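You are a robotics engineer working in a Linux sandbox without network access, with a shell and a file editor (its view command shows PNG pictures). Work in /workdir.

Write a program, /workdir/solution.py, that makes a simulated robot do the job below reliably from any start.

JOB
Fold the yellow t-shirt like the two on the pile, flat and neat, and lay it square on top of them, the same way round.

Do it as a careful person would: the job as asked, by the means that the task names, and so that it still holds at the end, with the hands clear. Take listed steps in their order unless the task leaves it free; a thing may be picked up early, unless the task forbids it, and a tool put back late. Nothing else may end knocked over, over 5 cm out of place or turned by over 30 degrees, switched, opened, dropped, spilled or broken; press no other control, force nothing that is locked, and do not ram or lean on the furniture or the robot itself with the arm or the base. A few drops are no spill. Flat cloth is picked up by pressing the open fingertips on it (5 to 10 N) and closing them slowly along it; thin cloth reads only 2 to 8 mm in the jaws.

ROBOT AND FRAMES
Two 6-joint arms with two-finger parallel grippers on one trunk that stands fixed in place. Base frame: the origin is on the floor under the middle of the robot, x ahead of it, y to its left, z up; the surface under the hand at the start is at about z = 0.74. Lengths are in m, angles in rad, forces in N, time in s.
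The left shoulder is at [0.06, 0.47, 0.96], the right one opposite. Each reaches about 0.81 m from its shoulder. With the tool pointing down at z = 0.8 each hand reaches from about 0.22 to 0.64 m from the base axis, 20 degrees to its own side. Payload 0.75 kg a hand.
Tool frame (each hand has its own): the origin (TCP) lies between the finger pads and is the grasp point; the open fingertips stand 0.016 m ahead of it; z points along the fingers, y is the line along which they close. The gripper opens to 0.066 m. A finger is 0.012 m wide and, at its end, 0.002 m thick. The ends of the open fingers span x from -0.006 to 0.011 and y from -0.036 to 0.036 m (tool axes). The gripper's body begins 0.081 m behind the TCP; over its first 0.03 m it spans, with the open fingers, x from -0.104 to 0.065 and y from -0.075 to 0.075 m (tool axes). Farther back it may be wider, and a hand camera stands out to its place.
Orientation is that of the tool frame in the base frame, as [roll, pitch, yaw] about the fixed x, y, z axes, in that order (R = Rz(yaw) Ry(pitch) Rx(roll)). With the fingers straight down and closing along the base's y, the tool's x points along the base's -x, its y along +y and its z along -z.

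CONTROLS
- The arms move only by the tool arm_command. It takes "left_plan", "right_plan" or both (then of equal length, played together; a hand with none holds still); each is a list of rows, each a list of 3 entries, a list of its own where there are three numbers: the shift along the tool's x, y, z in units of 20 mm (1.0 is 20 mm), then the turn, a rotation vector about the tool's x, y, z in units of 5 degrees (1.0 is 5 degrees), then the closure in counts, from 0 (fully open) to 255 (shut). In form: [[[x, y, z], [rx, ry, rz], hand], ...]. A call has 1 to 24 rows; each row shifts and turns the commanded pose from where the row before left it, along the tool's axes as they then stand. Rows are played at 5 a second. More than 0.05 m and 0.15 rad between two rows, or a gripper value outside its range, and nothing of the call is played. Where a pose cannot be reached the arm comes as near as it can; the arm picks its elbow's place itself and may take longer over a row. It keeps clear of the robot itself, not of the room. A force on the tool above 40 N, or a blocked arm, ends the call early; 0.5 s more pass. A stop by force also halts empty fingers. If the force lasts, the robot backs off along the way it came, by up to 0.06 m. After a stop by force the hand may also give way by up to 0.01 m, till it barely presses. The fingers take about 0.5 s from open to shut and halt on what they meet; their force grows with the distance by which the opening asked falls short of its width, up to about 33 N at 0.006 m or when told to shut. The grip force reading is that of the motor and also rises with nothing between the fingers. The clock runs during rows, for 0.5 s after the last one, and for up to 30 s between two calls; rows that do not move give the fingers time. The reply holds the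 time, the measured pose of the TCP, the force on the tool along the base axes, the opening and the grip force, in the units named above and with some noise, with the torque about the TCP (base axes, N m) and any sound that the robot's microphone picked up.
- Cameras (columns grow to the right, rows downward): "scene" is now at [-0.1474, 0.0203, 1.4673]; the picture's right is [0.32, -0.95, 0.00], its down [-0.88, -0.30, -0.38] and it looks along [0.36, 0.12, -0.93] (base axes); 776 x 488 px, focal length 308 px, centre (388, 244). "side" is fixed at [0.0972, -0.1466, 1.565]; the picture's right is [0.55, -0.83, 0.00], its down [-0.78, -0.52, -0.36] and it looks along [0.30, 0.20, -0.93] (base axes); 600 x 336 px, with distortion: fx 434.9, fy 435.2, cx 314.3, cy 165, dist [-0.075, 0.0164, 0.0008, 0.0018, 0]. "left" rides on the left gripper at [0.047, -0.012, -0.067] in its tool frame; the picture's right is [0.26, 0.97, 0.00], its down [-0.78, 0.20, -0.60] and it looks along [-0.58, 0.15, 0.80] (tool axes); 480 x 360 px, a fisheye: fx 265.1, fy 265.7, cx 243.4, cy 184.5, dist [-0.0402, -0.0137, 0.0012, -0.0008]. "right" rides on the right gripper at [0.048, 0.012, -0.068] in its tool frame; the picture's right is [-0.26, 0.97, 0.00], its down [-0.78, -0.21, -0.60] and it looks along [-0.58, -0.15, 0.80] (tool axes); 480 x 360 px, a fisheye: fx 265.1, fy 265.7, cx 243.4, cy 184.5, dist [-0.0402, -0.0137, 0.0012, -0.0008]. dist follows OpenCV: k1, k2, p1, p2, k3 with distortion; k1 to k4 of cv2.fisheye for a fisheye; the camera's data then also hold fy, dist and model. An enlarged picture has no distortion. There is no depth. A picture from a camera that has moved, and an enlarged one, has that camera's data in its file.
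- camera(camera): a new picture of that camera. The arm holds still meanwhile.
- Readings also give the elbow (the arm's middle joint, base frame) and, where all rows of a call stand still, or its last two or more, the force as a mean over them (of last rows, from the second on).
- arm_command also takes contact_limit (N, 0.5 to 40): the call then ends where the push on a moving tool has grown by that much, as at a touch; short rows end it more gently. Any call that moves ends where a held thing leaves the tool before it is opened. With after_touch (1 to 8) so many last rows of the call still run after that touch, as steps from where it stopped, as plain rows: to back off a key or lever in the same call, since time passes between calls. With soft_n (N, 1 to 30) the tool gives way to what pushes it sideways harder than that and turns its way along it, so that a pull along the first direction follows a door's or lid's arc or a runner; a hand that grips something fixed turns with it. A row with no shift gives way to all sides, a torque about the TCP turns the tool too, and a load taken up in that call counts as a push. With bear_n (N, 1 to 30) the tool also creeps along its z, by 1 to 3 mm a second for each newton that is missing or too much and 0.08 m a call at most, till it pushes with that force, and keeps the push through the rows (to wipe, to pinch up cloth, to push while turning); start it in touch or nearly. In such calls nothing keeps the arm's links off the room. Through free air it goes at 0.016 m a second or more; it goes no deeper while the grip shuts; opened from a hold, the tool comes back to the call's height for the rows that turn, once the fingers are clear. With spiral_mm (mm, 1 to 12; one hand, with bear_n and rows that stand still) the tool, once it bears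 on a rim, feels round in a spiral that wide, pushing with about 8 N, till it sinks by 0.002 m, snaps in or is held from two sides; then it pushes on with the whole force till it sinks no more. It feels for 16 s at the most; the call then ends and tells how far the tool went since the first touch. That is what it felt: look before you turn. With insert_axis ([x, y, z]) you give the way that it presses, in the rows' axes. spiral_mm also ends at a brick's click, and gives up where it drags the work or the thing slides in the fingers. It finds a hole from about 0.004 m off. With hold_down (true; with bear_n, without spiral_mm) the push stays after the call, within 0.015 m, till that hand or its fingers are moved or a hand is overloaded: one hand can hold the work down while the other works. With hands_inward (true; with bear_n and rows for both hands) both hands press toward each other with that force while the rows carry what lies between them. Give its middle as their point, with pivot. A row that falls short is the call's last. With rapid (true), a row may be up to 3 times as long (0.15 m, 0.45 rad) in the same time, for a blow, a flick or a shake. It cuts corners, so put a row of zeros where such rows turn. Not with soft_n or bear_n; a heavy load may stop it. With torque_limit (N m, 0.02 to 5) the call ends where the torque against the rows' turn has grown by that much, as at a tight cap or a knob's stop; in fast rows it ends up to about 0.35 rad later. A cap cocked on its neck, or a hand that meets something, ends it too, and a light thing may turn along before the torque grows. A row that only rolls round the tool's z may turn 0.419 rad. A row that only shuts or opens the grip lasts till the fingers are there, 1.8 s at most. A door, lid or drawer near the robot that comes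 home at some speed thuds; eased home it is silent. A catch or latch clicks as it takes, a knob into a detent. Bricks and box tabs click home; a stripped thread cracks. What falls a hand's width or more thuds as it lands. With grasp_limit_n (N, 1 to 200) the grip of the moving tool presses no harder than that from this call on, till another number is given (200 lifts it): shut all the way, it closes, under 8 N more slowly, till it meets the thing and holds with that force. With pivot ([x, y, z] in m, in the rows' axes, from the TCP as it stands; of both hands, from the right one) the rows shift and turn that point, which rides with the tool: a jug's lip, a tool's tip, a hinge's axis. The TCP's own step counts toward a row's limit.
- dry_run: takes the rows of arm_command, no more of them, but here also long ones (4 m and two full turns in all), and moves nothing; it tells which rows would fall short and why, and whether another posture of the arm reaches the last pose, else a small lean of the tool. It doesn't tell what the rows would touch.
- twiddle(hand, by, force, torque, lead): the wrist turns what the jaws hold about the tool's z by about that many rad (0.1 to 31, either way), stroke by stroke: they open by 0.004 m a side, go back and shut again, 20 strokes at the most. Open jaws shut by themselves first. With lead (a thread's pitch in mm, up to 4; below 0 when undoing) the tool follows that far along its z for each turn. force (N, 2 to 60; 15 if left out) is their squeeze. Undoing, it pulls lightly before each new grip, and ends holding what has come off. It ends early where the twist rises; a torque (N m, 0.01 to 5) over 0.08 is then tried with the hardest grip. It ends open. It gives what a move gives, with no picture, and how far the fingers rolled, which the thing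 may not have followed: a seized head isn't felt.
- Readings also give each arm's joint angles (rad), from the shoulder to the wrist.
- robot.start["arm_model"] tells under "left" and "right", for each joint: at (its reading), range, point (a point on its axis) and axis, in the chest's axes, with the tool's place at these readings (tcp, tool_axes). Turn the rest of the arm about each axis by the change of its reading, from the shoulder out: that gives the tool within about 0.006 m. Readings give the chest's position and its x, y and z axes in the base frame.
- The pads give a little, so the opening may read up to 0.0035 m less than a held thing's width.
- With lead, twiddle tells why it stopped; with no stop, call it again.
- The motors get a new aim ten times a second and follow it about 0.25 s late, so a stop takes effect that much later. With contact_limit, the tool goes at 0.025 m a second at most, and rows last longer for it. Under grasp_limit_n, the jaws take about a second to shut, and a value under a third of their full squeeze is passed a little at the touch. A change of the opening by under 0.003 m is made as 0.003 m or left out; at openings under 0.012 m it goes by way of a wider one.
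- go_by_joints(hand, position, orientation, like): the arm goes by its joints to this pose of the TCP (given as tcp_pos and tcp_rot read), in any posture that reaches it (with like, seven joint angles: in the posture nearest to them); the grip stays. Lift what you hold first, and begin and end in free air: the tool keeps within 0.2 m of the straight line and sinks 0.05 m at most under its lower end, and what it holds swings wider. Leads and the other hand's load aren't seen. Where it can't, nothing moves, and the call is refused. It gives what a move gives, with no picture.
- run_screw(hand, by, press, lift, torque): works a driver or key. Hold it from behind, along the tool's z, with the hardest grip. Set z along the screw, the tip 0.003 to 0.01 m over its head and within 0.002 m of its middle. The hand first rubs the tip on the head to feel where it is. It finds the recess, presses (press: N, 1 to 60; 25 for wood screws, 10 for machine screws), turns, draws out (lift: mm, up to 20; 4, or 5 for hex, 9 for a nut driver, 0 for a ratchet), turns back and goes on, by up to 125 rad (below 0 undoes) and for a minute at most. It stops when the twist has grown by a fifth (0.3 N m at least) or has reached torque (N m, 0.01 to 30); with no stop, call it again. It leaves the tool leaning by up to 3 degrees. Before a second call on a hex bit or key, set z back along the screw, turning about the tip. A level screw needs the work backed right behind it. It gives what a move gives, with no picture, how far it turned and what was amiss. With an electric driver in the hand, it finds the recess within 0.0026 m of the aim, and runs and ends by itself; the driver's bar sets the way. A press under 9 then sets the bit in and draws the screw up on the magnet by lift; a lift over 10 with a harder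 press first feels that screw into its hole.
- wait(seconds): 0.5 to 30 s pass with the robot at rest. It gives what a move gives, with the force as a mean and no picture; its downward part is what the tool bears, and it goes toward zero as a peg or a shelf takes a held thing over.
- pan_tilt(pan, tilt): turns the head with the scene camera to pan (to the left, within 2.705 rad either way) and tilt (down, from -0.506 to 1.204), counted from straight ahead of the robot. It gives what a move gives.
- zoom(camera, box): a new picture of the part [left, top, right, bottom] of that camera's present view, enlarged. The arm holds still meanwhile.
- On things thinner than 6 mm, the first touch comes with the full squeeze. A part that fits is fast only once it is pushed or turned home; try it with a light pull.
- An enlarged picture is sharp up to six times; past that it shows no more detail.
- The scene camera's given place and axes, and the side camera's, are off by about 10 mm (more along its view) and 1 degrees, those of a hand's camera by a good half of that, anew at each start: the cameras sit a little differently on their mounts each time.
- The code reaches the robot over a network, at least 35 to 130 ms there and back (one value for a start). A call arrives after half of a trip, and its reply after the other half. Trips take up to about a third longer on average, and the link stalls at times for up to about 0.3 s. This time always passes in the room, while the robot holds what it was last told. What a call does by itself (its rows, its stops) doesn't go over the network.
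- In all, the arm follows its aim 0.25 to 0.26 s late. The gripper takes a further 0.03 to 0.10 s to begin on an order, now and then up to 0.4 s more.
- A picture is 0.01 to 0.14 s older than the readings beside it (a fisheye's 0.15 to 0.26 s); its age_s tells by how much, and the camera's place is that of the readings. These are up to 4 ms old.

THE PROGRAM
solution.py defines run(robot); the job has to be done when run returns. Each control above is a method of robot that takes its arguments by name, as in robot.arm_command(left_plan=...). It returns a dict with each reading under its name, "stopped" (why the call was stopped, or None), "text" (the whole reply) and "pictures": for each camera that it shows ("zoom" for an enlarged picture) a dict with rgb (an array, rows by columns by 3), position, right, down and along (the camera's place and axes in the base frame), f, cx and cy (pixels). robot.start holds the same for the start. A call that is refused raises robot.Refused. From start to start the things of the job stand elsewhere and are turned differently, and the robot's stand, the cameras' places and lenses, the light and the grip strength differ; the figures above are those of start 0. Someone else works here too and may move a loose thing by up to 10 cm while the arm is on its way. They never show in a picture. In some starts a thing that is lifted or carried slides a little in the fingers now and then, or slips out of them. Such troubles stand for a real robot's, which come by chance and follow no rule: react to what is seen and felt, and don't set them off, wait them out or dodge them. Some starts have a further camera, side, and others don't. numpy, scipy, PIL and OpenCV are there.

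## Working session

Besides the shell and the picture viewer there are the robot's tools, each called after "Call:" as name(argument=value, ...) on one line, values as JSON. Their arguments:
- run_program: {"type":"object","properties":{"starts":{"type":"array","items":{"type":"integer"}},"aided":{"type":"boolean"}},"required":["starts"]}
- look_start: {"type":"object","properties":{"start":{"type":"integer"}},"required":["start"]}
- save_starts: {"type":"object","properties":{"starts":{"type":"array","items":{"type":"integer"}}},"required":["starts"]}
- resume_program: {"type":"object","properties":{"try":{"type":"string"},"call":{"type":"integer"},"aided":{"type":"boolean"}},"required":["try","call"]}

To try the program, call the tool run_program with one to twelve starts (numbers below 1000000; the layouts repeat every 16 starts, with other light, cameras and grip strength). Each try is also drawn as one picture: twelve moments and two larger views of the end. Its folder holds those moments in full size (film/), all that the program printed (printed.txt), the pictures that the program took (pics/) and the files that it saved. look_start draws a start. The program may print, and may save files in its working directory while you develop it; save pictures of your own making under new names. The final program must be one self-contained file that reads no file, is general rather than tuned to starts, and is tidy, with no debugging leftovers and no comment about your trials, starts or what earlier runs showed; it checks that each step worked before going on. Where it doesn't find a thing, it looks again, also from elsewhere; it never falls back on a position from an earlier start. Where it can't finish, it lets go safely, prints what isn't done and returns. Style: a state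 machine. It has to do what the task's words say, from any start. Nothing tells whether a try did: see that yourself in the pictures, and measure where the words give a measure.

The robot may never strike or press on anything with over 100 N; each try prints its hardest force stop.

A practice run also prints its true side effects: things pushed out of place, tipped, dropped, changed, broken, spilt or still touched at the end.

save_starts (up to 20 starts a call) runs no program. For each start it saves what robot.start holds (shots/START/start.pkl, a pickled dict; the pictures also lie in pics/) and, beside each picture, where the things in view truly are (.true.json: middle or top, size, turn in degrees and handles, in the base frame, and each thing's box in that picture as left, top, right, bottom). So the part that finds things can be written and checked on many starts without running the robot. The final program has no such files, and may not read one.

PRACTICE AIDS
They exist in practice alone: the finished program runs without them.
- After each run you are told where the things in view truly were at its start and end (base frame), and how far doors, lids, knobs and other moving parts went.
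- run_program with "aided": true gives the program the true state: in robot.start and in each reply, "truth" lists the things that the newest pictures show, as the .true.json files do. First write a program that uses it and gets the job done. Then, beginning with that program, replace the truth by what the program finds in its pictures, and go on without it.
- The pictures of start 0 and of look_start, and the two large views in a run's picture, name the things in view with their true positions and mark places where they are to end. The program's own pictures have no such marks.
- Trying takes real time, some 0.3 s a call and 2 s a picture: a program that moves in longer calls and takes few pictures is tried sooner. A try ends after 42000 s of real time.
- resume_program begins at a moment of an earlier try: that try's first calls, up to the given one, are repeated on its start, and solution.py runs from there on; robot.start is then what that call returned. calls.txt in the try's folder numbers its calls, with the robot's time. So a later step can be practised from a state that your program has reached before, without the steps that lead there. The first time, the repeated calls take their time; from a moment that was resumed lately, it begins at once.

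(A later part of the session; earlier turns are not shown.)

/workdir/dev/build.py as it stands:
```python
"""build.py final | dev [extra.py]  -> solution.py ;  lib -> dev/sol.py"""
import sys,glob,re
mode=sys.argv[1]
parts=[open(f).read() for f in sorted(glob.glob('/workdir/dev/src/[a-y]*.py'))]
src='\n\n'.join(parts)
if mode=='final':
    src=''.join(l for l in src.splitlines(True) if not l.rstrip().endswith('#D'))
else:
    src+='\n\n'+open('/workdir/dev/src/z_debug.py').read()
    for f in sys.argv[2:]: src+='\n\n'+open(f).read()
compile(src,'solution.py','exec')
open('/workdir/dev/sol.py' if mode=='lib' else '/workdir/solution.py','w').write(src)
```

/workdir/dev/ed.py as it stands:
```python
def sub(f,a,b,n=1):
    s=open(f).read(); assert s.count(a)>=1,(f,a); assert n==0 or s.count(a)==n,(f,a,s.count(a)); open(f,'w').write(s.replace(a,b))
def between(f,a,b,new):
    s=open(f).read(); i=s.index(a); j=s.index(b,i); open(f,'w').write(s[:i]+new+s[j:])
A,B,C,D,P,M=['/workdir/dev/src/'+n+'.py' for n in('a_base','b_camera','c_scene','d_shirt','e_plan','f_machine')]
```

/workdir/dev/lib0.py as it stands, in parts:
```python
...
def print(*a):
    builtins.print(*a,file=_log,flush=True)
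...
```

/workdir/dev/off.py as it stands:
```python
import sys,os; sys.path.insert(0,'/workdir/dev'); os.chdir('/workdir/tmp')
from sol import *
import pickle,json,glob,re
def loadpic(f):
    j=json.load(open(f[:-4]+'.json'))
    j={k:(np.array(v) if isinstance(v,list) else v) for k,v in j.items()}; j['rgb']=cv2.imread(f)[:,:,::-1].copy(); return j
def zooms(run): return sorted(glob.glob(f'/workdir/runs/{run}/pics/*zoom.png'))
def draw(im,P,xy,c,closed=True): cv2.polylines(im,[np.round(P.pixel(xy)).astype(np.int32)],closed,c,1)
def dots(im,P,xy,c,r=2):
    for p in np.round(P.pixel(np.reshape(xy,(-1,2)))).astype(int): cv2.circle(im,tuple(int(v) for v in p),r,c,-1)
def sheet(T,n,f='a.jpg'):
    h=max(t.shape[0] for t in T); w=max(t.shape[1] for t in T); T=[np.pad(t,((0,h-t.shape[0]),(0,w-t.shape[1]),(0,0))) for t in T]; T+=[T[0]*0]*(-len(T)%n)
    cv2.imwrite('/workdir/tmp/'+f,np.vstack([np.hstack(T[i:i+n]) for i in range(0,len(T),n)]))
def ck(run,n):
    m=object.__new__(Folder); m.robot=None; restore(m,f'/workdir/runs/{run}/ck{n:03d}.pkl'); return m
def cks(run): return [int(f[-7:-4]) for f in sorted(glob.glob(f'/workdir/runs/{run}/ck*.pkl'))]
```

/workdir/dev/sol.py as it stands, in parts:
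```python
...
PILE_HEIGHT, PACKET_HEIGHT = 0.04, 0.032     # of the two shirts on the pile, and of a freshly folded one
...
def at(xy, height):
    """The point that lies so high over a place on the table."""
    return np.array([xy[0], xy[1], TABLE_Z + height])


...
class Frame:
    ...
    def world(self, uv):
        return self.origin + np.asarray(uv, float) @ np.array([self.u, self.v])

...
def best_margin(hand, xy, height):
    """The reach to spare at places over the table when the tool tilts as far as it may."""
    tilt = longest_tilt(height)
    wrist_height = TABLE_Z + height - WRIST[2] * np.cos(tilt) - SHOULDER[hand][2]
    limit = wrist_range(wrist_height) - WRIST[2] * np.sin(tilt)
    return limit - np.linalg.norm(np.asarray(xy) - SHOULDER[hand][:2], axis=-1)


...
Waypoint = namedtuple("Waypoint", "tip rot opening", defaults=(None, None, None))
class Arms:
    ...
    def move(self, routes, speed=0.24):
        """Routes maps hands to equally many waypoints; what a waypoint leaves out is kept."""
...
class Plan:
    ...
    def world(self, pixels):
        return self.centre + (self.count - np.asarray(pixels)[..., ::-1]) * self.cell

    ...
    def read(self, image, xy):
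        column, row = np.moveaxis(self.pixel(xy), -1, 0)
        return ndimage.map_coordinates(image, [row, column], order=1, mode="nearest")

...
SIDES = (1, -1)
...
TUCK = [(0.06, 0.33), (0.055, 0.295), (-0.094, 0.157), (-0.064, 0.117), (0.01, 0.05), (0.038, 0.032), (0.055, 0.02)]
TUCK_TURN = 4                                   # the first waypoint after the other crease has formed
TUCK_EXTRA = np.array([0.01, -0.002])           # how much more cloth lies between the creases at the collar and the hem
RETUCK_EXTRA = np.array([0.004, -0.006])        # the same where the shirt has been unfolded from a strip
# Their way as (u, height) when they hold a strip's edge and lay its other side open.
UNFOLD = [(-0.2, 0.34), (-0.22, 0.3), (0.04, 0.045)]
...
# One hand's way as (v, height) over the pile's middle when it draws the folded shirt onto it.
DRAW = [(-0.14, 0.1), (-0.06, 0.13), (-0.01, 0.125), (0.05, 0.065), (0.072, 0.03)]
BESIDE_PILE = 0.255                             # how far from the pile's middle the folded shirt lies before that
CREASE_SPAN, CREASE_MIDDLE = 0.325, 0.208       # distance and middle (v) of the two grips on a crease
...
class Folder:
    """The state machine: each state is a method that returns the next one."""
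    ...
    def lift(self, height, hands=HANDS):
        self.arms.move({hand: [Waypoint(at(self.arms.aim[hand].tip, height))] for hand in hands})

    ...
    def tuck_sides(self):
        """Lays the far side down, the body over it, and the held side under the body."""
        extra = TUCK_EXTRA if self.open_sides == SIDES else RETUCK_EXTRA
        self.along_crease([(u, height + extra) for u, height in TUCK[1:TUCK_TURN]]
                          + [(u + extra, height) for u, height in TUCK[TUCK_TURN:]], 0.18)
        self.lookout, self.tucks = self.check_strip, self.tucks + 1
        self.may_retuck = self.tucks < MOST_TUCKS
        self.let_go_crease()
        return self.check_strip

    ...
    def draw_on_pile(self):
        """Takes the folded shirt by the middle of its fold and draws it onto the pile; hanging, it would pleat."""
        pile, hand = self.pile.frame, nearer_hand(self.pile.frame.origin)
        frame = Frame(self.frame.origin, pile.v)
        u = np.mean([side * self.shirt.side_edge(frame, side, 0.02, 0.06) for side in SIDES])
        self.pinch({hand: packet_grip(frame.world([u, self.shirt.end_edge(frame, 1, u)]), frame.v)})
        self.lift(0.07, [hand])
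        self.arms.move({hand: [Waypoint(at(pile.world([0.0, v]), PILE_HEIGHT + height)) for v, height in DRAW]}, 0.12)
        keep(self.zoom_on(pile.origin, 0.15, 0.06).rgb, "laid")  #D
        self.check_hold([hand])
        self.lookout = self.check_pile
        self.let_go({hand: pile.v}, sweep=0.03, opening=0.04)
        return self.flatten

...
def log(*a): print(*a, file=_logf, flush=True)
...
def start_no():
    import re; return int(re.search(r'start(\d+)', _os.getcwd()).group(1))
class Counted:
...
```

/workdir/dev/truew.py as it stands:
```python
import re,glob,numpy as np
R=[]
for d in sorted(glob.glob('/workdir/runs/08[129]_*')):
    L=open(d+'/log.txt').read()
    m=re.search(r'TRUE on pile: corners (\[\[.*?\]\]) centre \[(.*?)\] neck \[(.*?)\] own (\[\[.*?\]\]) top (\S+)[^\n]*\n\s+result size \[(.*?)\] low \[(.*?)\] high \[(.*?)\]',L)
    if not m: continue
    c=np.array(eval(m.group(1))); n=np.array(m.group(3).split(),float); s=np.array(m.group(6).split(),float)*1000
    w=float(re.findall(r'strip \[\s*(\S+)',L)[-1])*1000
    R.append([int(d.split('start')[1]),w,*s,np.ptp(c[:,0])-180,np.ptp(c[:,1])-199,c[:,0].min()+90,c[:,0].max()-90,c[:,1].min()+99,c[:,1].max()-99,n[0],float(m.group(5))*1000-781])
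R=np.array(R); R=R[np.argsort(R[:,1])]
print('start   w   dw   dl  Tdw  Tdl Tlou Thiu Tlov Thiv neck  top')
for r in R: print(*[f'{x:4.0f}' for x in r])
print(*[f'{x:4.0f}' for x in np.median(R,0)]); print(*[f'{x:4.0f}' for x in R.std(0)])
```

```bash
cd /workdir; for s in 26 42 58 74; do echo == $s; sed -n '/STATE take_strip/,$p' runs/094_start$s/log.txt | grep  "STATE\|packet \[\|TRUE\|result\|print \|pinch\|truth" | cut -c1-330 | grep -v "packet edges"; done; python3 - <<'EOF'
import cv2,numpy as np,glob
rows=[]
for s in (26,42,58,74):
    fs=sorted(glob.glob(f'/workdir/runs/094_start{s}/v*_check_strip.jpg'))[-1:]+sorted(glob.glob(f'/workdir/runs/094_start{s}/v*_check_packet.jpg'))[:3]+sorted(glob.glob(f'/workdir/runs/094_start{s}/v*_check_pile.jpg'))
    ims=[cv2.resize(cv2.imread(f),(360,360)) for f in fs]; ims+= [ims[0]*0]*(5-len(ims))
    rows.append(np.hstack(ims))
cv2.imwrite('/workdir/tmp/a.jpg',np.vstack(rows))
EOF
```

```text
== 26
STATE take_strip call=74 t=100.2 real=1075
   pinch left meet [0.473 0.033] place [0.469 0.029] cost 0.22 fingers [ 0.328 -0.46  -0.825] y [0.814 0.581 0.   ] right meet [ 0.547 -0.071] place [ 0.541 -0.071] cost 1.45 fingers [-0.009  0.479 -0.878] y [-1.   -0.02 -0.  ]
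STATE lay_on_table call=80 t=110.5 real=1174
STATE check_packet call=87 t=119.4 real=1346
   truth look [[0.56, -0.054, 0.748], [0.589, -0.179, 0.75], [0.533, -0.11, 0.746], [0.545, -0.084, 0.761]] [0.592, -0.096, 0.742] open 0.3 top 0.786 corners [[0.397, -0.097], [0.483, -0.249], [0.618, -0.189], [0.513, -0.015]]
   packet [0.198 0.179] [-0.248  0.006] [-0.887 -0.462] spot [ 0.52 -0.14] [-0.819 -0.574]
STATE slide_packet call=91 t=123.0 real=1354
STATE check_packet call=98 t=138.9 real=1615
   truth look [[0.616, -0.495, 0.744], [0.516, -0.576, 0.75], [0.553, -0.495, 0.746], [0.583, -0.495, 0.759]] [0.592, -0.544, 0.742] open 0.3 top 0.779 corners [[0.514, -0.363], [0.405, -0.503], [0.518, -0.606], [0.635, -0.43]]
   packet [0.2  0.17] [ 0.001 -0.215] [-0.793  0.609] spot [ 0.531 -0.482] [-0.737  0.676]
STATE slide_packet call=102 t=141.1 real=1626
STATE check_packet call=108 t=150.9 real=1757
   truth look [[0.639, -0.507, 0.745], [0.543, -0.593, 0.75], [0.577, -0.511, 0.746], [0.606, -0.509, 0.76]] [0.618, -0.558, 0.743] open 0.3 top 0.779 corners [[0.531, -0.38], [0.428, -0.525], [0.546, -0.623], [0.655, -0.442]]
   packet [0.199 0.171] [-0.001 -0.243] [-0.824  0.566] spot [ 0.531 -0.483] [-0.737  0.676]
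STATE draw_on_pile call=112 t=153.2 real=1762
   pinch right meet [ 0.471 -0.436] place [ 0.468 -0.433] cost 0.23 fingers [ 0.2    0.218 -0.955] y [-0.737  0.676  0.   ]
STATE flatten call=122 t=168.4 real=1945
STATE check_pile call=126 t=180.1 real=2028
   truth look [[0.443, -0.357, 0.793], [0.375, -0.407, 0.79], [0.388, -0.339, 0.806], [0.422, -0.347, 0.804]] [0.431, -0.393, 0.793] open 0.29 top 0.822 corners [[0.35, -0.218], [0.241, -0.325], [0.349, -0.441], [0.478, -0.307]]
   TRUE on pile: corners [[-83.0, 78.0], [69.0, 93.0], [88.0, -65.0], [-98.0, -77.0]] centre [-8.  4.] neck [ -1. -97.] own [[-37.0, -83.0], [45.0, -63.0], [-15.0, -29.0], [-31.0, -60.0]] top 0.822 pile [0.356, -0.332, 0.77] -130.0
   result size [0.013 0.012] low [-0.018 -0.008] high [-0.005  0.004] turn -1.0 out 0.005
   print 0.7576671694318753
STATE finish call=129 t=182.1 real=2031
== 42
STATE take_strip call=70 t=95.6 real=966
   pinch left meet [0.46  0.023] place [0.455 0.019] cost 0.12 fingers [ 0.272 -0.395 -0.878] y [0.824 0.566 0.   ] right meet [ 0.537 -0.089] place [ 0.531 -0.091] cost 1.98 fingers [-0.168  0.539 -0.825] y [-0.955 -0.298  0.   ]
STATE lay_on_table call=82 t=114.4 real=1265
STATE check_packet call=89 t=123.5 real=1437
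   truth look [[0.536, -0.078, 0.758], [0.617, -0.148, 0.744], [0.56, -0.124, 0.749], [0.554, -0.126, 0.749]] [0.604, -0.091, 0.742] open 0.31 top 0.784 corners [[0.523, -0.024], [0.412, -0.143], [0.534, -0.273], [0.649, -0.142]]
   packet [0.19  0.185] [-0.247 -0.023] [-0.663 -0.749] spot [ 0.52 -0.14] [-0.819 -0.574]
STATE slide_packet call=93 t=127.3 real=1442
STATE check_packet call=100 t=141.9 real=1638
   truth look [[0.593, -0.47, 0.756], [0.539, -0.563, 0.745], [0.552, -0.503, 0.746], [0.55, -0.494, 0.747]] [0.591, -0.541, 0.742] open 0.31 top 0.781 corners [[0.509, -0.356], [0.401, -0.502], [0.548, -0.596], [0.644, -0.45]]
   packet [0.192 0.171] [ 0.004 -0.207] [-0.848  0.53 ] spot [ 0.53  -0.482] [-0.743  0.669]
STATE slide_packet call=104 t=144.5 real=1647
STATE check_packet call=110 t=154.6 real=1774
   truth look [[0.62, -0.487, 0.756], [0.57, -0.583, 0.744], [0.581, -0.52, 0.746], [0.579, -0.513, 0.748]] [0.622, -0.558, 0.742] open 0.31 top 0.782 corners [[0.532, -0.376], [0.43, -0.525], [0.579, -0.615], [0.671, -0.465]]
   packet [0.19  0.175] [ 0.002 -0.238] [-0.875  0.485] spot [ 0.53  -0.482] [-0.743  0.669]
STATE draw_on_pile call=114 t=157.1 real=1779
   pinch right meet [ 0.466 -0.429] place [ 0.463 -0.426] cost 0.23 fingers [ 0.198  0.22  -0.955] y [-0.743  0.669 -0.   ]
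STATE flatten call=124 t=172.9 real=1969
STATE check_pile call=128 t=184.7 real=2044
   truth look [[0.44, -0.335, 0.789], [0.36, -0.418, 0.786], [0.379, -0.361, 0.785], [0.382, -0.357, 0.789]] [0.415, -0.405, 0.782] open 0.31 top 0.816 corners [[0.236, -0.324], [0.36, -0.452], [0.485, -0.315], [0.345, -0.213]]
   TRUE on pile: corners [[71.0, 97.0], [89.0, -80.0], [-96.0, -88.0], [-84.0, 85.0]] centre [-2.  8.] neck [ 18. -92.] own [[-52.0, -66.0], [63.0, -58.0], [7.0, -36.0], [2.0, -36.0]] top 0.816 pile [0.356, -0.332, 0.77] -130.0
   result size [0.027 0.005] low [-0.014  0.003] high [0.013 0.008] turn -11.0 out 0.005
   print 0.9930354033662216
STATE finish call=131 t=186.7 real=2047
== 58
STATE take_strip call=62 t=85.8 real=827
   pinch left meet [0.465 0.032] place [0.46  0.028] cost 0.12 fingers [ 0.272 -0.395 -0.878] y [0.824 0.566 0.   ] right meet [ 0.537 -0.072] place [ 0.531 -0.073] cost 1.19 fingers [-0.098  0.637 -0.765] y [-0.988 -0.152  0.   ]
STATE lay_on_table call=74 t=104.8 real=1107
STATE check_packet call=81 t=114.2 real=1291
   truth look [[0.544, -0.059, 0.745], [0.61, -0.165, 0.741], [0.539, -0.141, 0.751], [0.55, -0.117, 0.746]] [0.592, -0.07, 0.742] open 0.31 top 0.78 corners [[0.405, -0.123], [0.516, -0.264], [0.647, -0.14], [0.543, -0.018]]
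   packet [0.187 0.196] [-0.254 -0.008] [-0.719 -0.695] spot [ 0.52 -0.14] [-0.819 -0.574]
STATE slide_packet call=85 t=118.0 real=1297
STATE check_packet call=92 t=134.2 real=1528
   truth look [[0.611, -0.485, 0.744], [0.507, -0.573, 0.742], [0.529, -0.493, 0.75], [0.555, -0.499, 0.747]] [0.601, -0.541, 0.742] open 0.32 top 0.779 corners [[0.524, -0.36], [0.401, -0.484], [0.528, -0.605], [0.648, -0.484]]
   packet [0.196 0.179] [ 0.005 -0.211] [-0.725  0.688] spot [ 0.529 -0.484] [-0.743  0.669]
STATE slide_packet call=96 t=136.7 real=1533
STATE check_packet call=102 t=147.0 real=1663
   truth look [[0.644, -0.491, 0.744], [0.547, -0.591, 0.742], [0.563, -0.508, 0.75], [0.59, -0.511, 0.747]] [0.639, -0.55, 0.742] open 0.32 top 0.779 corners [[0.543, -0.378], [0.434, -0.511], [0.579, -0.621], [0.68, -0.488]]
   packet [0.196 0.179] [-0.004 -0.243] [-0.772  0.636] spot [ 0.53  -0.484] [-0.743  0.669]
STATE draw_on_pile call=106 t=149.4 real=1668
   pinch right meet [ 0.471 -0.428] place [ 0.468 -0.426] cost 0.23 fingers [ 0.198  0.22  -0.955] y [-0.743  0.669 -0.   ]
STATE flatten call=122 t=173.6 real=1985
STATE check_pile call=126 t=185.4 real=2059
   truth look [[0.435, -0.324, 0.785], [0.328, -0.415, 0.782], [0.373, -0.353, 0.803], [0.388, -0.35, 0.797]] [0.428, -0.397, 0.782] open 0.3 top 0.825 corners [[0.246, -0.307], [0.345, -0.453], [0.485, -0.327], [0.348, -0.212]]
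   TRUE on pile: corners [[52.0, 100.0], [100.0, -69.0], [-87.0, -96.0], [-87.0, 83.0]] centre [-10.  10.] neck [  4. -97.] own [[-57.0, -55.0], [82.0, -32.0], [5.0, -27.0], [-7.0, -36.0]] top 0.825 pile [0.356, -0.332, 0.77] -130.0
   result size [0.018 0.008] low [-0.011 -0.   ] high [0.007 0.008] turn -19.0 out 0.007
   print 0.8968289414917373
STATE finish call=129 t=187.4 real=2063
== 74
STATE take_strip call=62 t=85.2 real=844
   pinch left meet [0.481 0.035] place [0.476 0.032] cost 0.23 fingers [ 0.32  -0.465 -0.825] y [0.824 0.566 0.   ] right meet [ 0.552 -0.069] place [ 0.546 -0.069] cost 1.46 fingers [-0.001  0.565 -0.825] y [-1.    -0.002  0.   ]
STATE lay_on_table call=73 t=103.0 real=1104
STATE check_packet call=80 t=111.9 real=1290
   truth look [[0.544, -0.073, 0.762], [0.585, -0.184, 0.748], [0.544, -0.109, 0.756], [0.533, -0.11, 0.745]] [0.589, -0.072, 0.742] open 0.34 top 0.777 corners [[0.383, -0.089], [0.476, -0.249], [0.607, -0.179], [0.531, -0.002]]
   packet [0.215 0.189] [-0.247  0.015] [-0.934 -0.358] spot [ 0.52 -0.14] [-0.819 -0.574]
STATE slide_packet call=84 t=115.6 real=1297
STATE check_packet call=91 t=131.7 real=1515
   truth look [[0.6, -0.496, 0.759], [0.522, -0.585, 0.749], [0.567, -0.513, 0.755], [0.562, -0.502, 0.745]] [0.622, -0.535, 0.742] open 0.34 top 0.776 corners [[0.509, -0.362], [0.41, -0.514], [0.516, -0.607], [0.658, -0.448]]
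   packet [0.214 0.179] [ 0.004 -0.222] [-0.799  0.602] spot [ 0.531 -0.482] [-0.743  0.669]
STATE slide_packet call=95 t=133.8 real=1520
STATE check_packet call=101 t=143.6 real=1633
   truth look [[0.621, -0.505, 0.759], [0.546, -0.598, 0.749], [0.589, -0.524, 0.754], [0.583, -0.513, 0.745]] [0.645, -0.543, 0.742] open 0.34 top 0.776 corners [[0.524, -0.376], [0.431, -0.53], [0.54, -0.62], [0.676, -0.454]]
   packet [0.214 0.18 ] [ 0.    -0.243] [-0.819  0.574] spot [ 0.531 -0.482] [-0.743  0.669]
STATE draw_on_pile call=105 t=146.0 real=1637
   pinch right meet [ 0.468 -0.433] place [ 0.465 -0.43 ] cost 0.23 fingers [ 0.198  0.22  -0.955] y [-0.743  0.669 -0.   ]
STATE flatten call=121 t=175.2 real=2051
STATE check_pile call=125 t=186.9 real=2113
   truth look [[0.428, -0.346, 0.799], [0.338, -0.414, 0.792], [0.393, -0.36, 0.803], [0.385, -0.349, 0.795]] [0.437, -0.389, 0.801] open 0.31 top 0.826 corners [[0.336, -0.207], [0.234, -0.308], [0.354, -0.439], [0.483, -0.308]]
   TRUE on pile: corners [[-83.0, 96.0], [60.0, 109.0], [83.0, -67.0], [-100.0, -82.0]] centre [-10.  11.] neck [ -8. -99.] own [[-36.0, -64.0], [74.0, -39.0], [-2.0, -46.0], [-6.0, -33.0]] top 0.826 pile [0.356, -0.332, 0.77] -130.0
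   result size [0.03  0.019] low [-0.022 -0.005] high [0.008 0.014] turn 7.0 out 0.007
   print 0.8692660550458716
STATE finish call=128 t=188.9 real=2116
```

View /workdir/tmp/a.jpg

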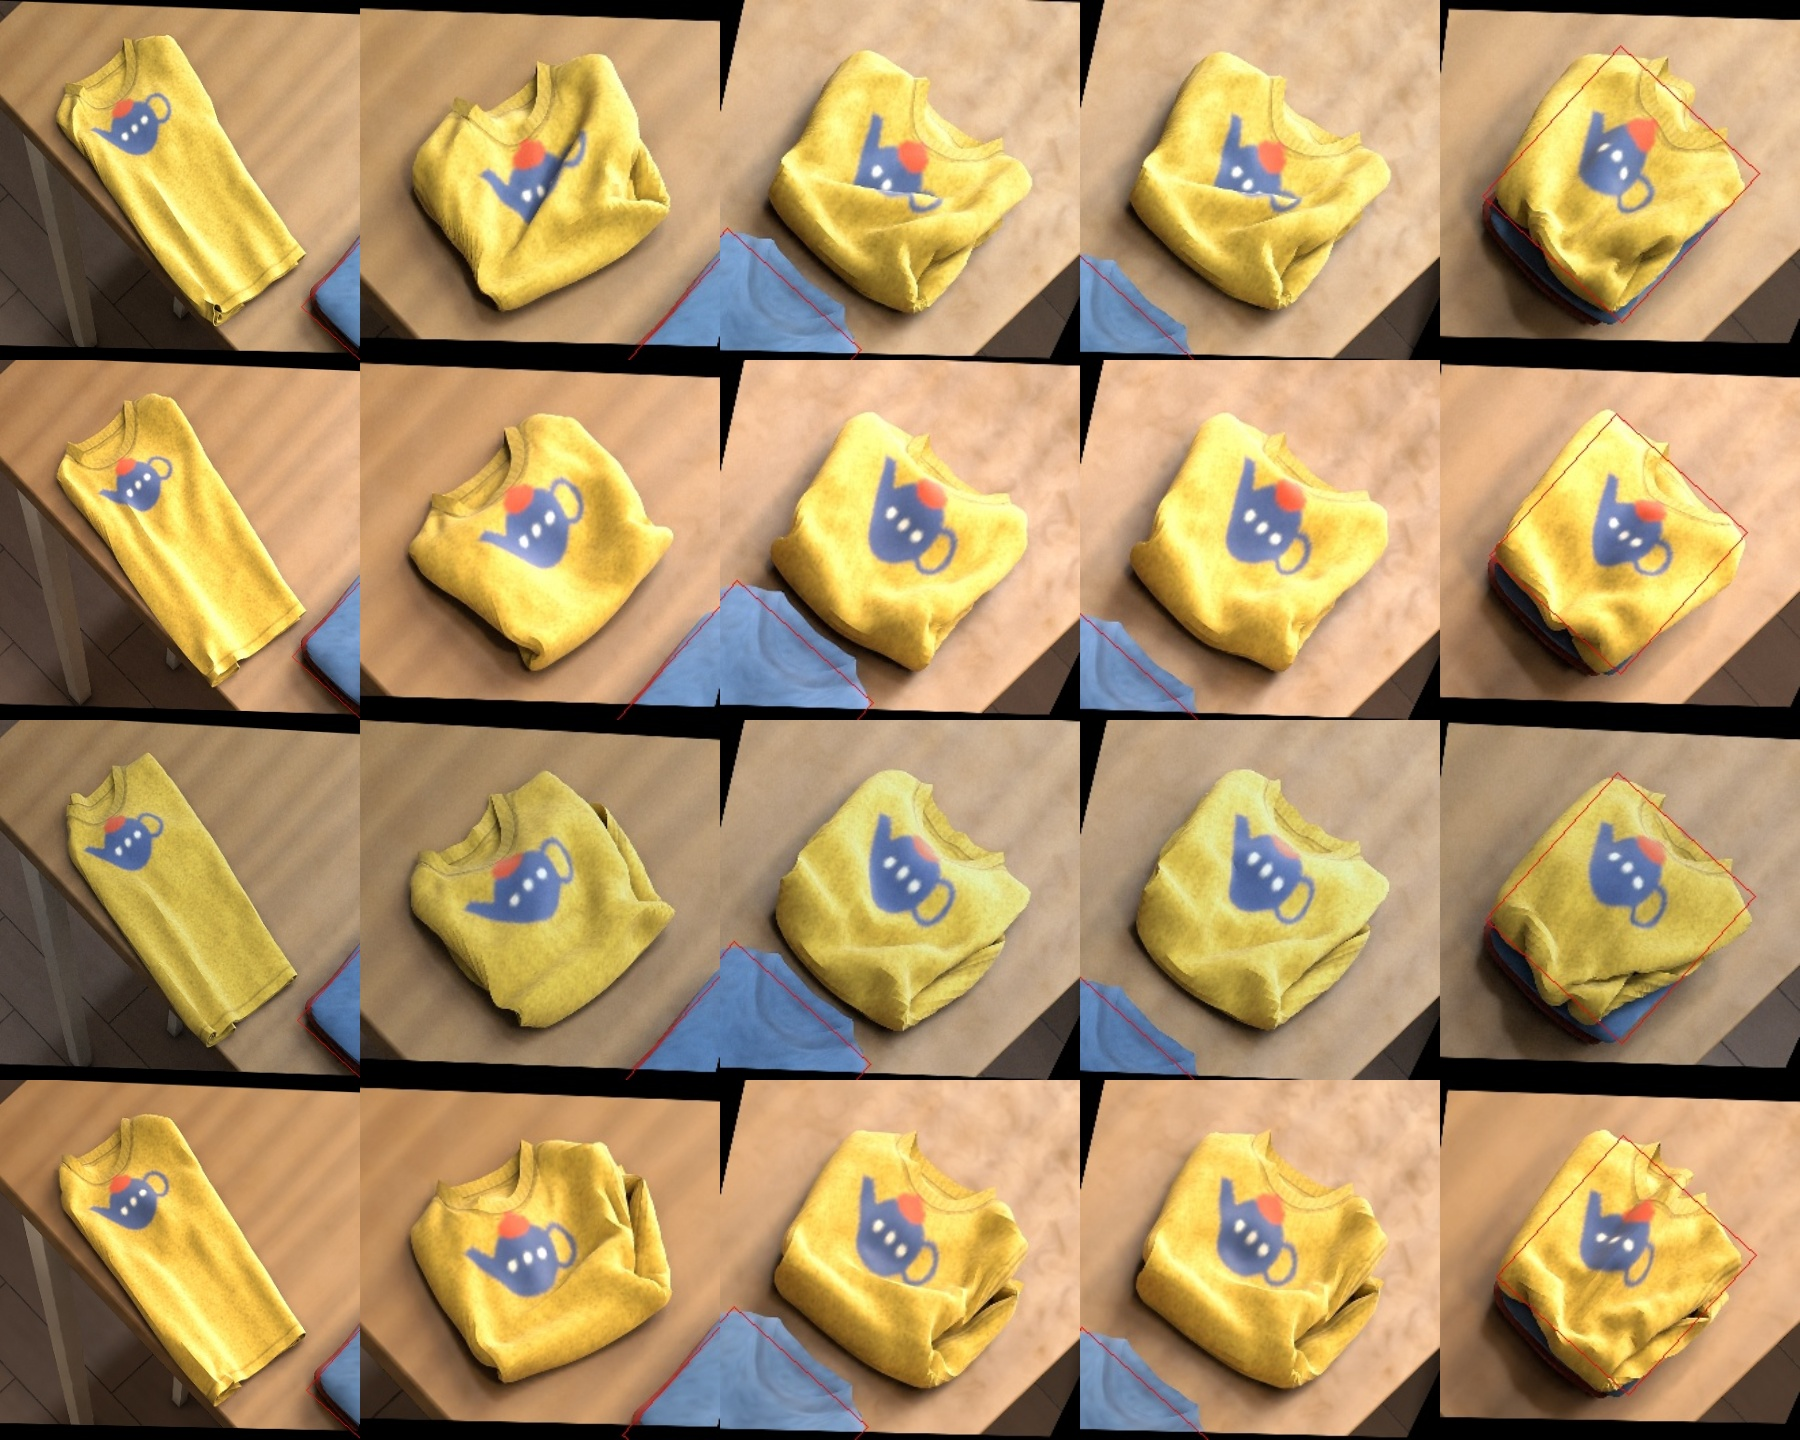

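```bash
cd /workdir/dev; python3 truew.py | tail -28; cat > rej.py <<'EOF'
import glob,re,cv2,numpy as np
ims=[]
for d in sorted(glob.glob('/workdir/runs/0[6-9]*_*')):
    try: L=open(d+'/log.txt').read()
    except OSError: continue
    S=[(m.group(1),m.start()) for m in re.finditer(r'STATE (\w+)',L)]
    n=0
    for i,(s,p) in enumerate(S[:-1]):
        if s=='check_side':
            nxt=S[i+1][0]; line=re.search(r'   side .*',L[p:S[i+1][1]])
            fs=sorted(glob.glob(d+'/v*_check_side.jpg'))
            if nxt!='hang_by_crease':
                print(d[14:],nxt,line and line.group(0)[:200],'->',' '.join(x for x,_ in S[i+1:i+14] if x!='assess'))
                if n<len(fs):
                    im=cv2.resize(cv2.imread(fs[n]),(380,380)); cv2.putText(im,d[14:],(3,15),0,.5,(0,0,255),2); ims.append(im)
            else: print(d[14:],'ok')
            n+=1
ims+=[ims[0]*0]*(-len(ims)%4)
cv2.imwrite('/workdir/tmp/a.jpg',np.vstack([np.hstack(ims[i:i+4]) for i in range(0,len(ims),4)]))
EOF
python3 rej.py | awk '/ ok$/{n++; next} {print} END{print n, "ok"}'
```

```text
start   w   dw   dl  Tdw  Tdl Tlou Thiu Tlov Thiv neck  top
 275  142   -5   10   -3    0  -17  -20    0    1  -46   38
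 316  143   -9    4  -28   -6   18  -10  -12  -17   -4   41
 297  149   -5    8  -30   -3   -2  -32   -7   -9   -8   36
 291  150   -7   10   -9  -10  -11  -20    5   -4  -21   40
 285  151   11    4   -4  -19    7    3   13   -5  -15   42
 283  151   -4    8  -23  -10   12  -11    6   -3  -14   34
 284  154   12    4   -5  -34   -3   -8   16  -17   11   35
 281  154   17    6    6  -13   -3    3    0  -12  -19   33
 299  155   10    9  -12  -10    8   -4    7   -2   -7   33
 286  158    5   16    3  -23    3    6    8  -14   14   45
 317  158  -10    8  -42    1   16  -26   -6   -4  -30   38
 276  158    5   16   -7    9   -1   -8   -5    5  -10   37
 295  162    9   12   14   -4   -5    9    1   -2   25   44
 320  165   -2    2   -3  -25    8    5   16   -8   27   39
 288  165    2   15  -19  -10   16   -3    0   -9   -5   41
 277  165   12   -4    2  -21   -1    1    3  -17    3   39
 278  166    1   17  -13   -2    9   -4    6    5   -5   37
 293  170   30   29   24  -12   -5   19    5   -6    1   39
 279  170   17   11    4    6    1    5  -12   -5   23   37
  10  171   -9   -1  -21  -24   22    1   19   -4   68   55
 279  179   30    6   14  -15  -11    3    1  -13    3   34
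 285  158    5    8   -5  -10    1   -3    3   -5   -5   38
  61    9   12    7   16   11   10   12    8    6   23    5
076_start215 assess    side [ 63.  67.  66.  72.  78.  88.  96. 102. 103.  99.  93.  86.  79.] collar 0.00947557207258831 [0.022 0.001] area 0.08366484484440069 -> choose_opening hang_by_ends spread recover release choose_opening open_heap spread lay_open choose_opening
076_start220 assess    side [67. 66. 67. 70. 76. 81. 85. 92. 94. 90. 79. 66. 65.] collar 0.0 [ 0.032 -0.024] area 0.05810000086724776 -> choose_opening hang_by_ends draw_in recover release choose_opening open_heap spread lay_open choose_opening
076_start225 assess    side [ 82.  88.  95. 101. 105. 107. 108. 109. 110. 110. 108. 106.  91.] collar 0.011111065897509235 [-0.033  0.013] area 0.08610078155458437 -> choose_opening hang_by_hem draw_in recover release choose_opening hang_by_ends spread recover release
23 ok
```

View /workdir/tmp/a.jpg

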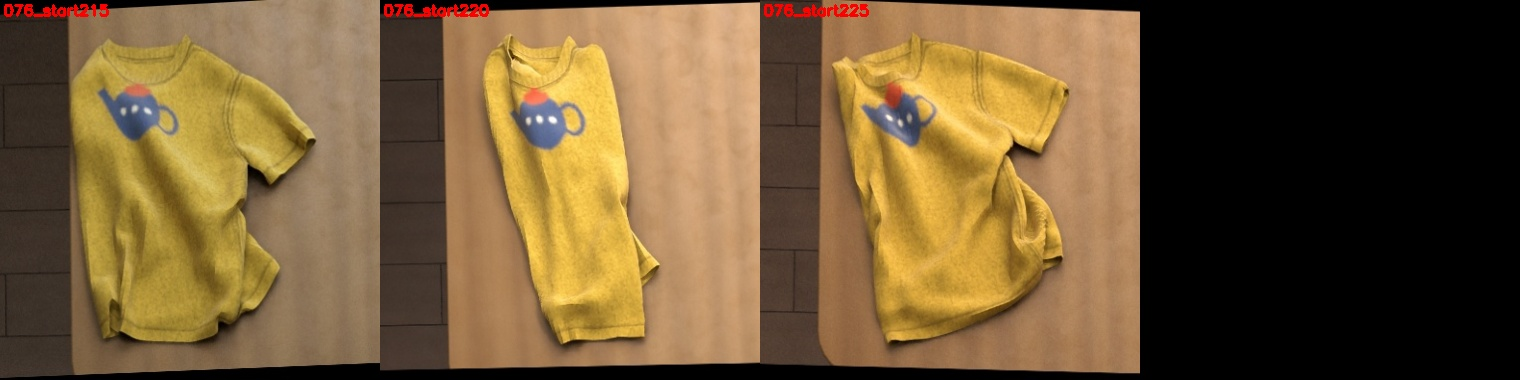

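```bash
cd /workdir; python3 - <<'EOF'
import cv2,numpy as np,glob
rows=[]
for s in (26,42,58,74):
    g=lambda t:sorted(glob.glob(f'/workdir/runs/094_start{s}/v*_{t}.jpg'))
    fs=[f for f in g('packet') if 'check' not in f]+g('over')+g('laid')
    ims=[cv2.resize(cv2.imread(f),(450,400)) for f in fs]; ims+= [ims[0]*0]*(4-len(ims))
    rows.append(np.hstack(ims[:4]))
cv2.imwrite('/workdir/tmp/a.jpg',np.vstack(rows))
EOF
sed -n '/STATE take_strip/,/STATE check_packet/p' runs/094_start74/log.txt | cut -c1-220
```

```text
STATE take_strip call=62 t=85.2 real=844
   pinch left meet [0.481 0.035] place [0.476 0.032] cost 0.23 fingers [ 0.32  -0.465 -0.825] y [0.824 0.566 0.   ] right meet [ 0.552 -0.069] place [ 0.546 -0.069] cost 1.46 fingers [-0.001  0.565 -0.825] y [-1.    -0.0
  . t=90.3 real=847 n=15 l:[0.472 0.035 0.788] lag[-4  4  3] F[-8  7  3] o=58.0 r:[ 0.548 -0.071  0.786] lag[ 1 -2  1] F[-13  -8   4] o=58.0
  . t=91.6 real=858 n=3 l:[0.477 0.03  0.752] lag[-2  1  5] F[-9  8  7] o=58.0 r:[ 0.549 -0.07   0.752] lag[ 4 -2  5] F[-2 -2  4] o=58.0
  . t=92.3 real=872 n=1 l:[0.478 0.028 0.752] lag[-1 -1 10] F[-9  8  9] o=57.7 r:[ 0.549 -0.07   0.745] lag[ 3 -2  3] F[-2 -2  3] o=58.0
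  . t=93.1 real=886 n=1 r:[ 0.548 -0.07   0.741] lag[ 3 -2  3] F[-5 -3  5] o=58.0
   roll left 0.3 T[0.11, 0.3, -0.15] right -0.5 T[-0.14, 0.19, 0.23]
   depth left 0.0110
   depth right 0.0110
  . t=95.6 real=944 n=9 l:[0.479 0.031 0.761] lag[-4 -1 -9] F[ 10 -10  -8] o=5.0 r:[ 0.548 -0.067  0.755] lag[ -3   1 -15] F[15 10 -7] o=5.6
   RETRY ['left']
  . t=97.9 real=996 n=9 l:[0.481 0.031 0.752] lag[ 2  2 -4] F[10 -8 -6] o=58.0
  . t=98.7 real=1013 n=1 l:[0.481 0.031 0.753] lag[ 2  2 -3] F[ 11 -10  -3] o=58.0
  . t=99.8 real=1037 n=3 l:[0.482 0.029 0.753] lag[0 3 6] F[-9  9  6] o=58.0
  . t=100.6 real=1052 n=1 l:[0.483 0.027 0.752] lag[ 2  1 10] F[-8  8  9] o=58.0
   roll left -3.1 T[0.14, 0.32, -0.14]
   depth left 0.0110
  . t=103.0 real=1104 n=9 l:[0.48  0.029 0.759] lag[ -6   0 -11] F[ 7 -8 -8] o=6.5
STATE lay_on_table call=73 t=103.0 real=1104
  . t=105.5 real=1158 n=9 l:[0.478 0.038 1.002] lag[ 0 -2 -8] F[ 11 -11  -5] o=6.5 r:[ 0.547 -0.063  0.989] lag[ -9  11 -21] F[ 0  3 -6] o=5.0
  . t=107.0 real=1188 n=4 l:[ 0.574 -0.014  0.931] lag[-2  2  3] F[-6  4  5] o=6.5 r:[ 0.644 -0.109  0.926] lag[-12  20  -2] F[-16  -2   0] o=5.0
  . t=110.0 real=1260 n=11 l:[ 0.434 -0.114  0.771] lag[2 4 5] F[-2  9  6] o=6.5 r:[ 0.501 -0.216  0.763] lag[-9 15 -8] F[12  5 -9] o=5.0
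  . t=111.9 real=1290 n=6 l:[ 0.406 -0.079  0.836] lag[  0   2 -10] F[  8 -13  -7] o=30.4 r:[ 0.539 -0.266  0.843] lag[ 2  1 -8] F[16  1 -6] o=30.1
STATE check_packet call=80 t=111.9 real=1290
```

View /workdir/tmp/a.jpg

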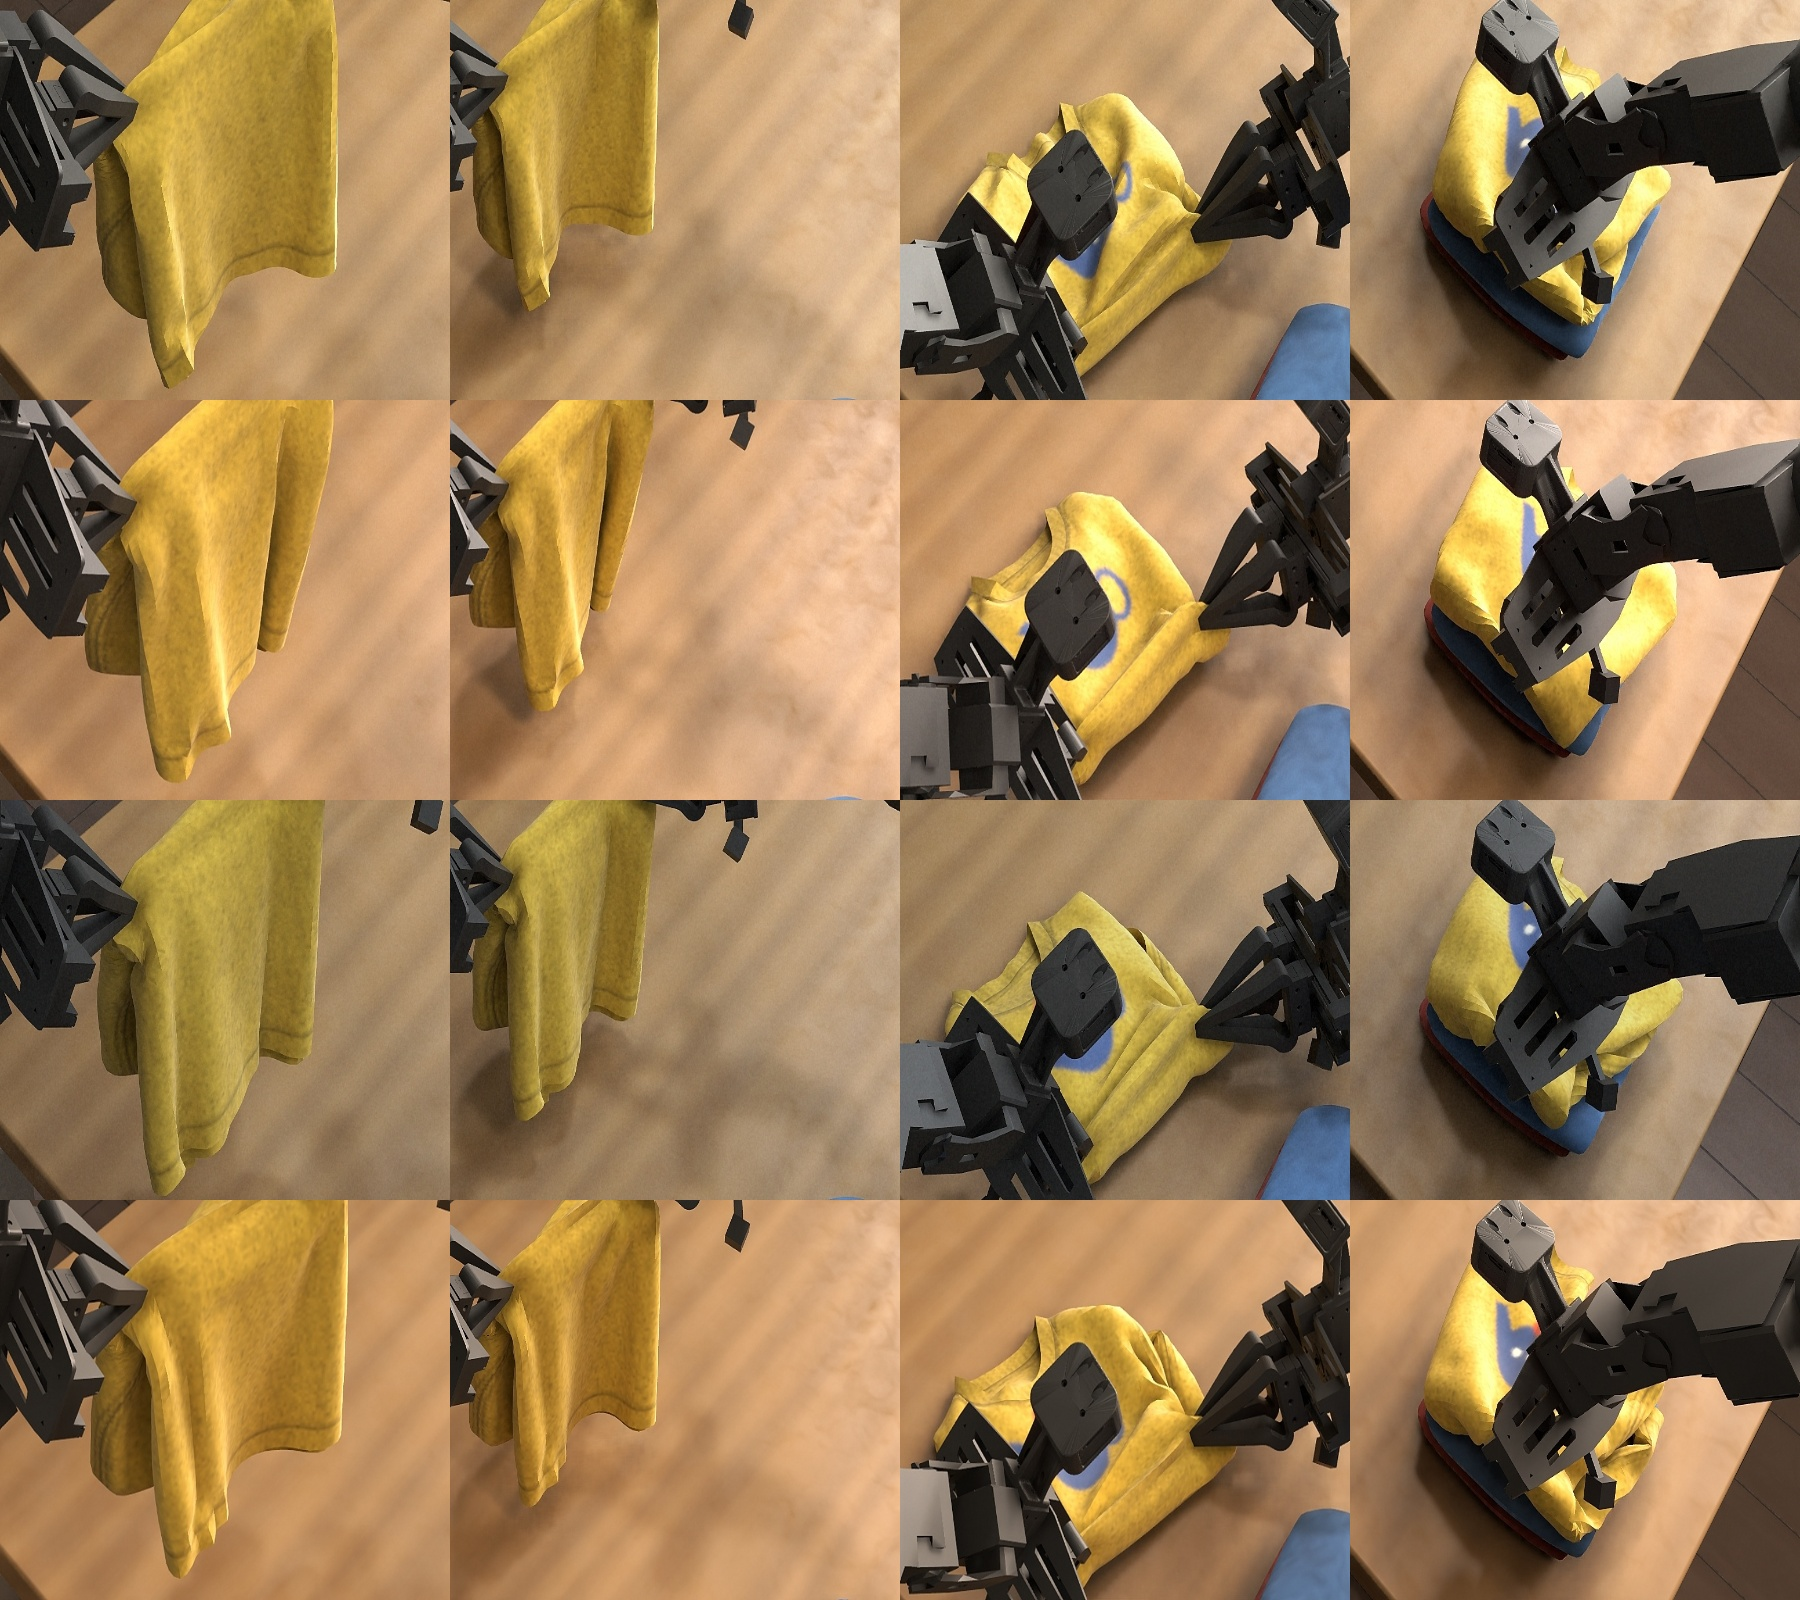

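```bash
cd /workdir/dev; cat > e12.py <<'EOF'
from ed import *
sub(P, "# Their way as (u, height) when they hold a strip's edge", "STRETCHED_EXTRA = np.array([0.025, 0.011])      # and how much more again where the arm at the collar is stretched out\n# Their way as (u, height) when they hold a strip's edge")
sub(M, """        extra = TUCK_EXTRA if self.open_sides == SIDES else RETUCK_EXTRA
""", """        (u, height), collar_hand = TUCK[TUCK_TURN - 2], next(iter(self.rots))
        spare = best_margin(collar_hand, self.spot.world([self.side * u, CREASE_MIDDLE - self.span / 2]), height)
        extra = TUCK_EXTRA if self.open_sides == SIDES else RETUCK_EXTRA
        extra = extra - STRETCHED_EXTRA * np.interp(spare, (0.0, 0.08), (1.0, 0.0))
        log("   extra", extra, spare)  #D
""")
sub(P, "STRETCHED_EXTRA = np.array([0.025, 0.011])      # and how much more again where the arm at the collar is stretched out", "OUTSTRETCHED = np.array([0.025, 0.011])         # how much more an outstretched arm at the collar lays between them")
sub(M, "STRETCHED_EXTRA", "OUTSTRETCHED")
sub(P, "(0.05, 0.065), (0.072, 0.03)]", "(0.045, 0.065), (0.066, 0.03)]")
sub(M, "Waypoint(at(pile.world([0.0, v]), PILE_HEIGHT + height)) for v, height in DRAW]}, 0.12)", "Waypoint(at(pile.world([0.0, v]), PILE_HEIGHT + height)) for v, height in DRAW]}, 0.12)")
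sub(M, """        self.lift(0.07, [hand])
        self.arms.move({hand: [Waypoint(at(pile.world([0.0, v]), PILE_HEIGHT + height)) for v, height in DRAW]}, 0.12)
""", """        self.lift(0.07, [hand])
        route = [Waypoint(at(pile.world([0.0, v]), PILE_HEIGHT + height)) for v, height in DRAW]
        self.arms.move({hand: route}, 0.12)
""")
EOF
PYTHONPATH=. python3 e12.py; cd ..; for s in 26 42 58 74; do sed -n '/STATE draw_on_pile/,/STATE flatten/p' runs/094_start$s/log.txt | grep "  \. " | tail -4 | cut -c1-200; echo; done
```

```text
  . t=161.9 real=1837 n=9 r:[ 0.47  -0.434  0.765] lag[-1  1 -5] F[ 4  0 -7] o=4.0
  . t=162.6 real=1849 n=1 r:[ 0.468 -0.434  0.802] lag[-4  2 -8] F[-1  1 -6] o=4.0
  . t=166.6 real=1916 n=17 r:[ 0.295 -0.261  0.814] lag[6 1 4] F[3 0 5] o=4.0
  . t=168.4 real=1945 n=6 r:[ 0.266 -0.246  0.884] lag[-1 -5 -6] F[-1 -1 -6] o=39.9

  . t=166.2 real=1866 n=9 r:[ 0.464 -0.427  0.76 ] lag[ -3   3 -10] F[-1  0 -5] o=4.1
  . t=167.0 real=1878 n=1 r:[ 0.462 -0.426  0.801] lag[-5  3 -9] F[-1  0 -7] o=4.1
  . t=171.0 real=1942 n=17 r:[ 0.291 -0.262  0.815] lag[4 1 5] F[3 0 4] o=4.1
  . t=172.9 real=1969 n=6 r:[ 0.263 -0.248  0.882] lag[-1 -5 -8] F[-1 -1 -7] o=40.1

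  . t=166.8 real=1868 n=9 r:[ 0.474 -0.428  0.765] lag[-2  3 -5] F[ 5  0 -7] o=3.0
  . t=167.7 real=1882 n=1 r:[ 0.47  -0.429  0.803] lag[-6  3 -7] F[ 0  0 -9] o=3.0
  . t=171.7 real=1953 n=17 r:[ 0.29  -0.263  0.815] lag[3 2 5] F[2 0 5] o=3.0
  . t=173.6 real=1985 n=6 r:[ 0.263 -0.248  0.886] lag[-1 -3 -4] F[ 1  0 -5] o=40.0

  . t=168.6 real=1954 n=9 r:[ 0.468 -0.433  0.766] lag[-1  2 -4] F[ 2  1 -7] o=4.0
  . t=169.4 real=1964 n=1 r:[ 0.466 -0.433  0.804] lag[-4  2 -6] F[-2  1 -7] o=4.0
  . t=173.3 real=2024 n=17 r:[ 0.293 -0.264  0.815] lag[ 5 -1  5] F[1 1 5] o=4.0
  . t=175.2 real=2051 n=6 r:[ 0.266 -0.248  0.883] lag[ 0 -5 -7] F[ 0  0 -6] o=40.0
```

```bash
cd /workdir/dev; cat > x_var.py <<'EOF'
LIMIT=200
PILES=1
VARIANTS={}
_checkpoint=checkpoint
def checkpoint(m,state):
    _checkpoint(m,state)
    t=m.arms.reading['time_s']
    if t>LIMIT and state.__name__ in ('open_heap','hang_by_ends','hang_by_hem','hang_by_crease') or t>LIMIT+60: raise KeyboardInterrupt
EOF
cat > x_run.py <<'EOF'

def run(robot):
    globals().update(VARIANTS.get(start_no(),{}))
    try: Folder(Counted(robot)).run()
    except BaseException:
        import traceback; log(traceback.format_exc()[-900:])
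EOF
sed -i '/COLLAR/d' mock.py; python3 build.py lib x_par.py && timeout 500 python3 mock.py 10 7 2>&1 | tail -30 | cut -c1-200; python3 build.py dev x_par.py x_var.py x_run.py; cp -r src src_095
```

```text
  File "/workdir/dev/mock.py", line 53
    try: m.hang_by_collar(); m.park()
IndentationError: unexpected indent
```

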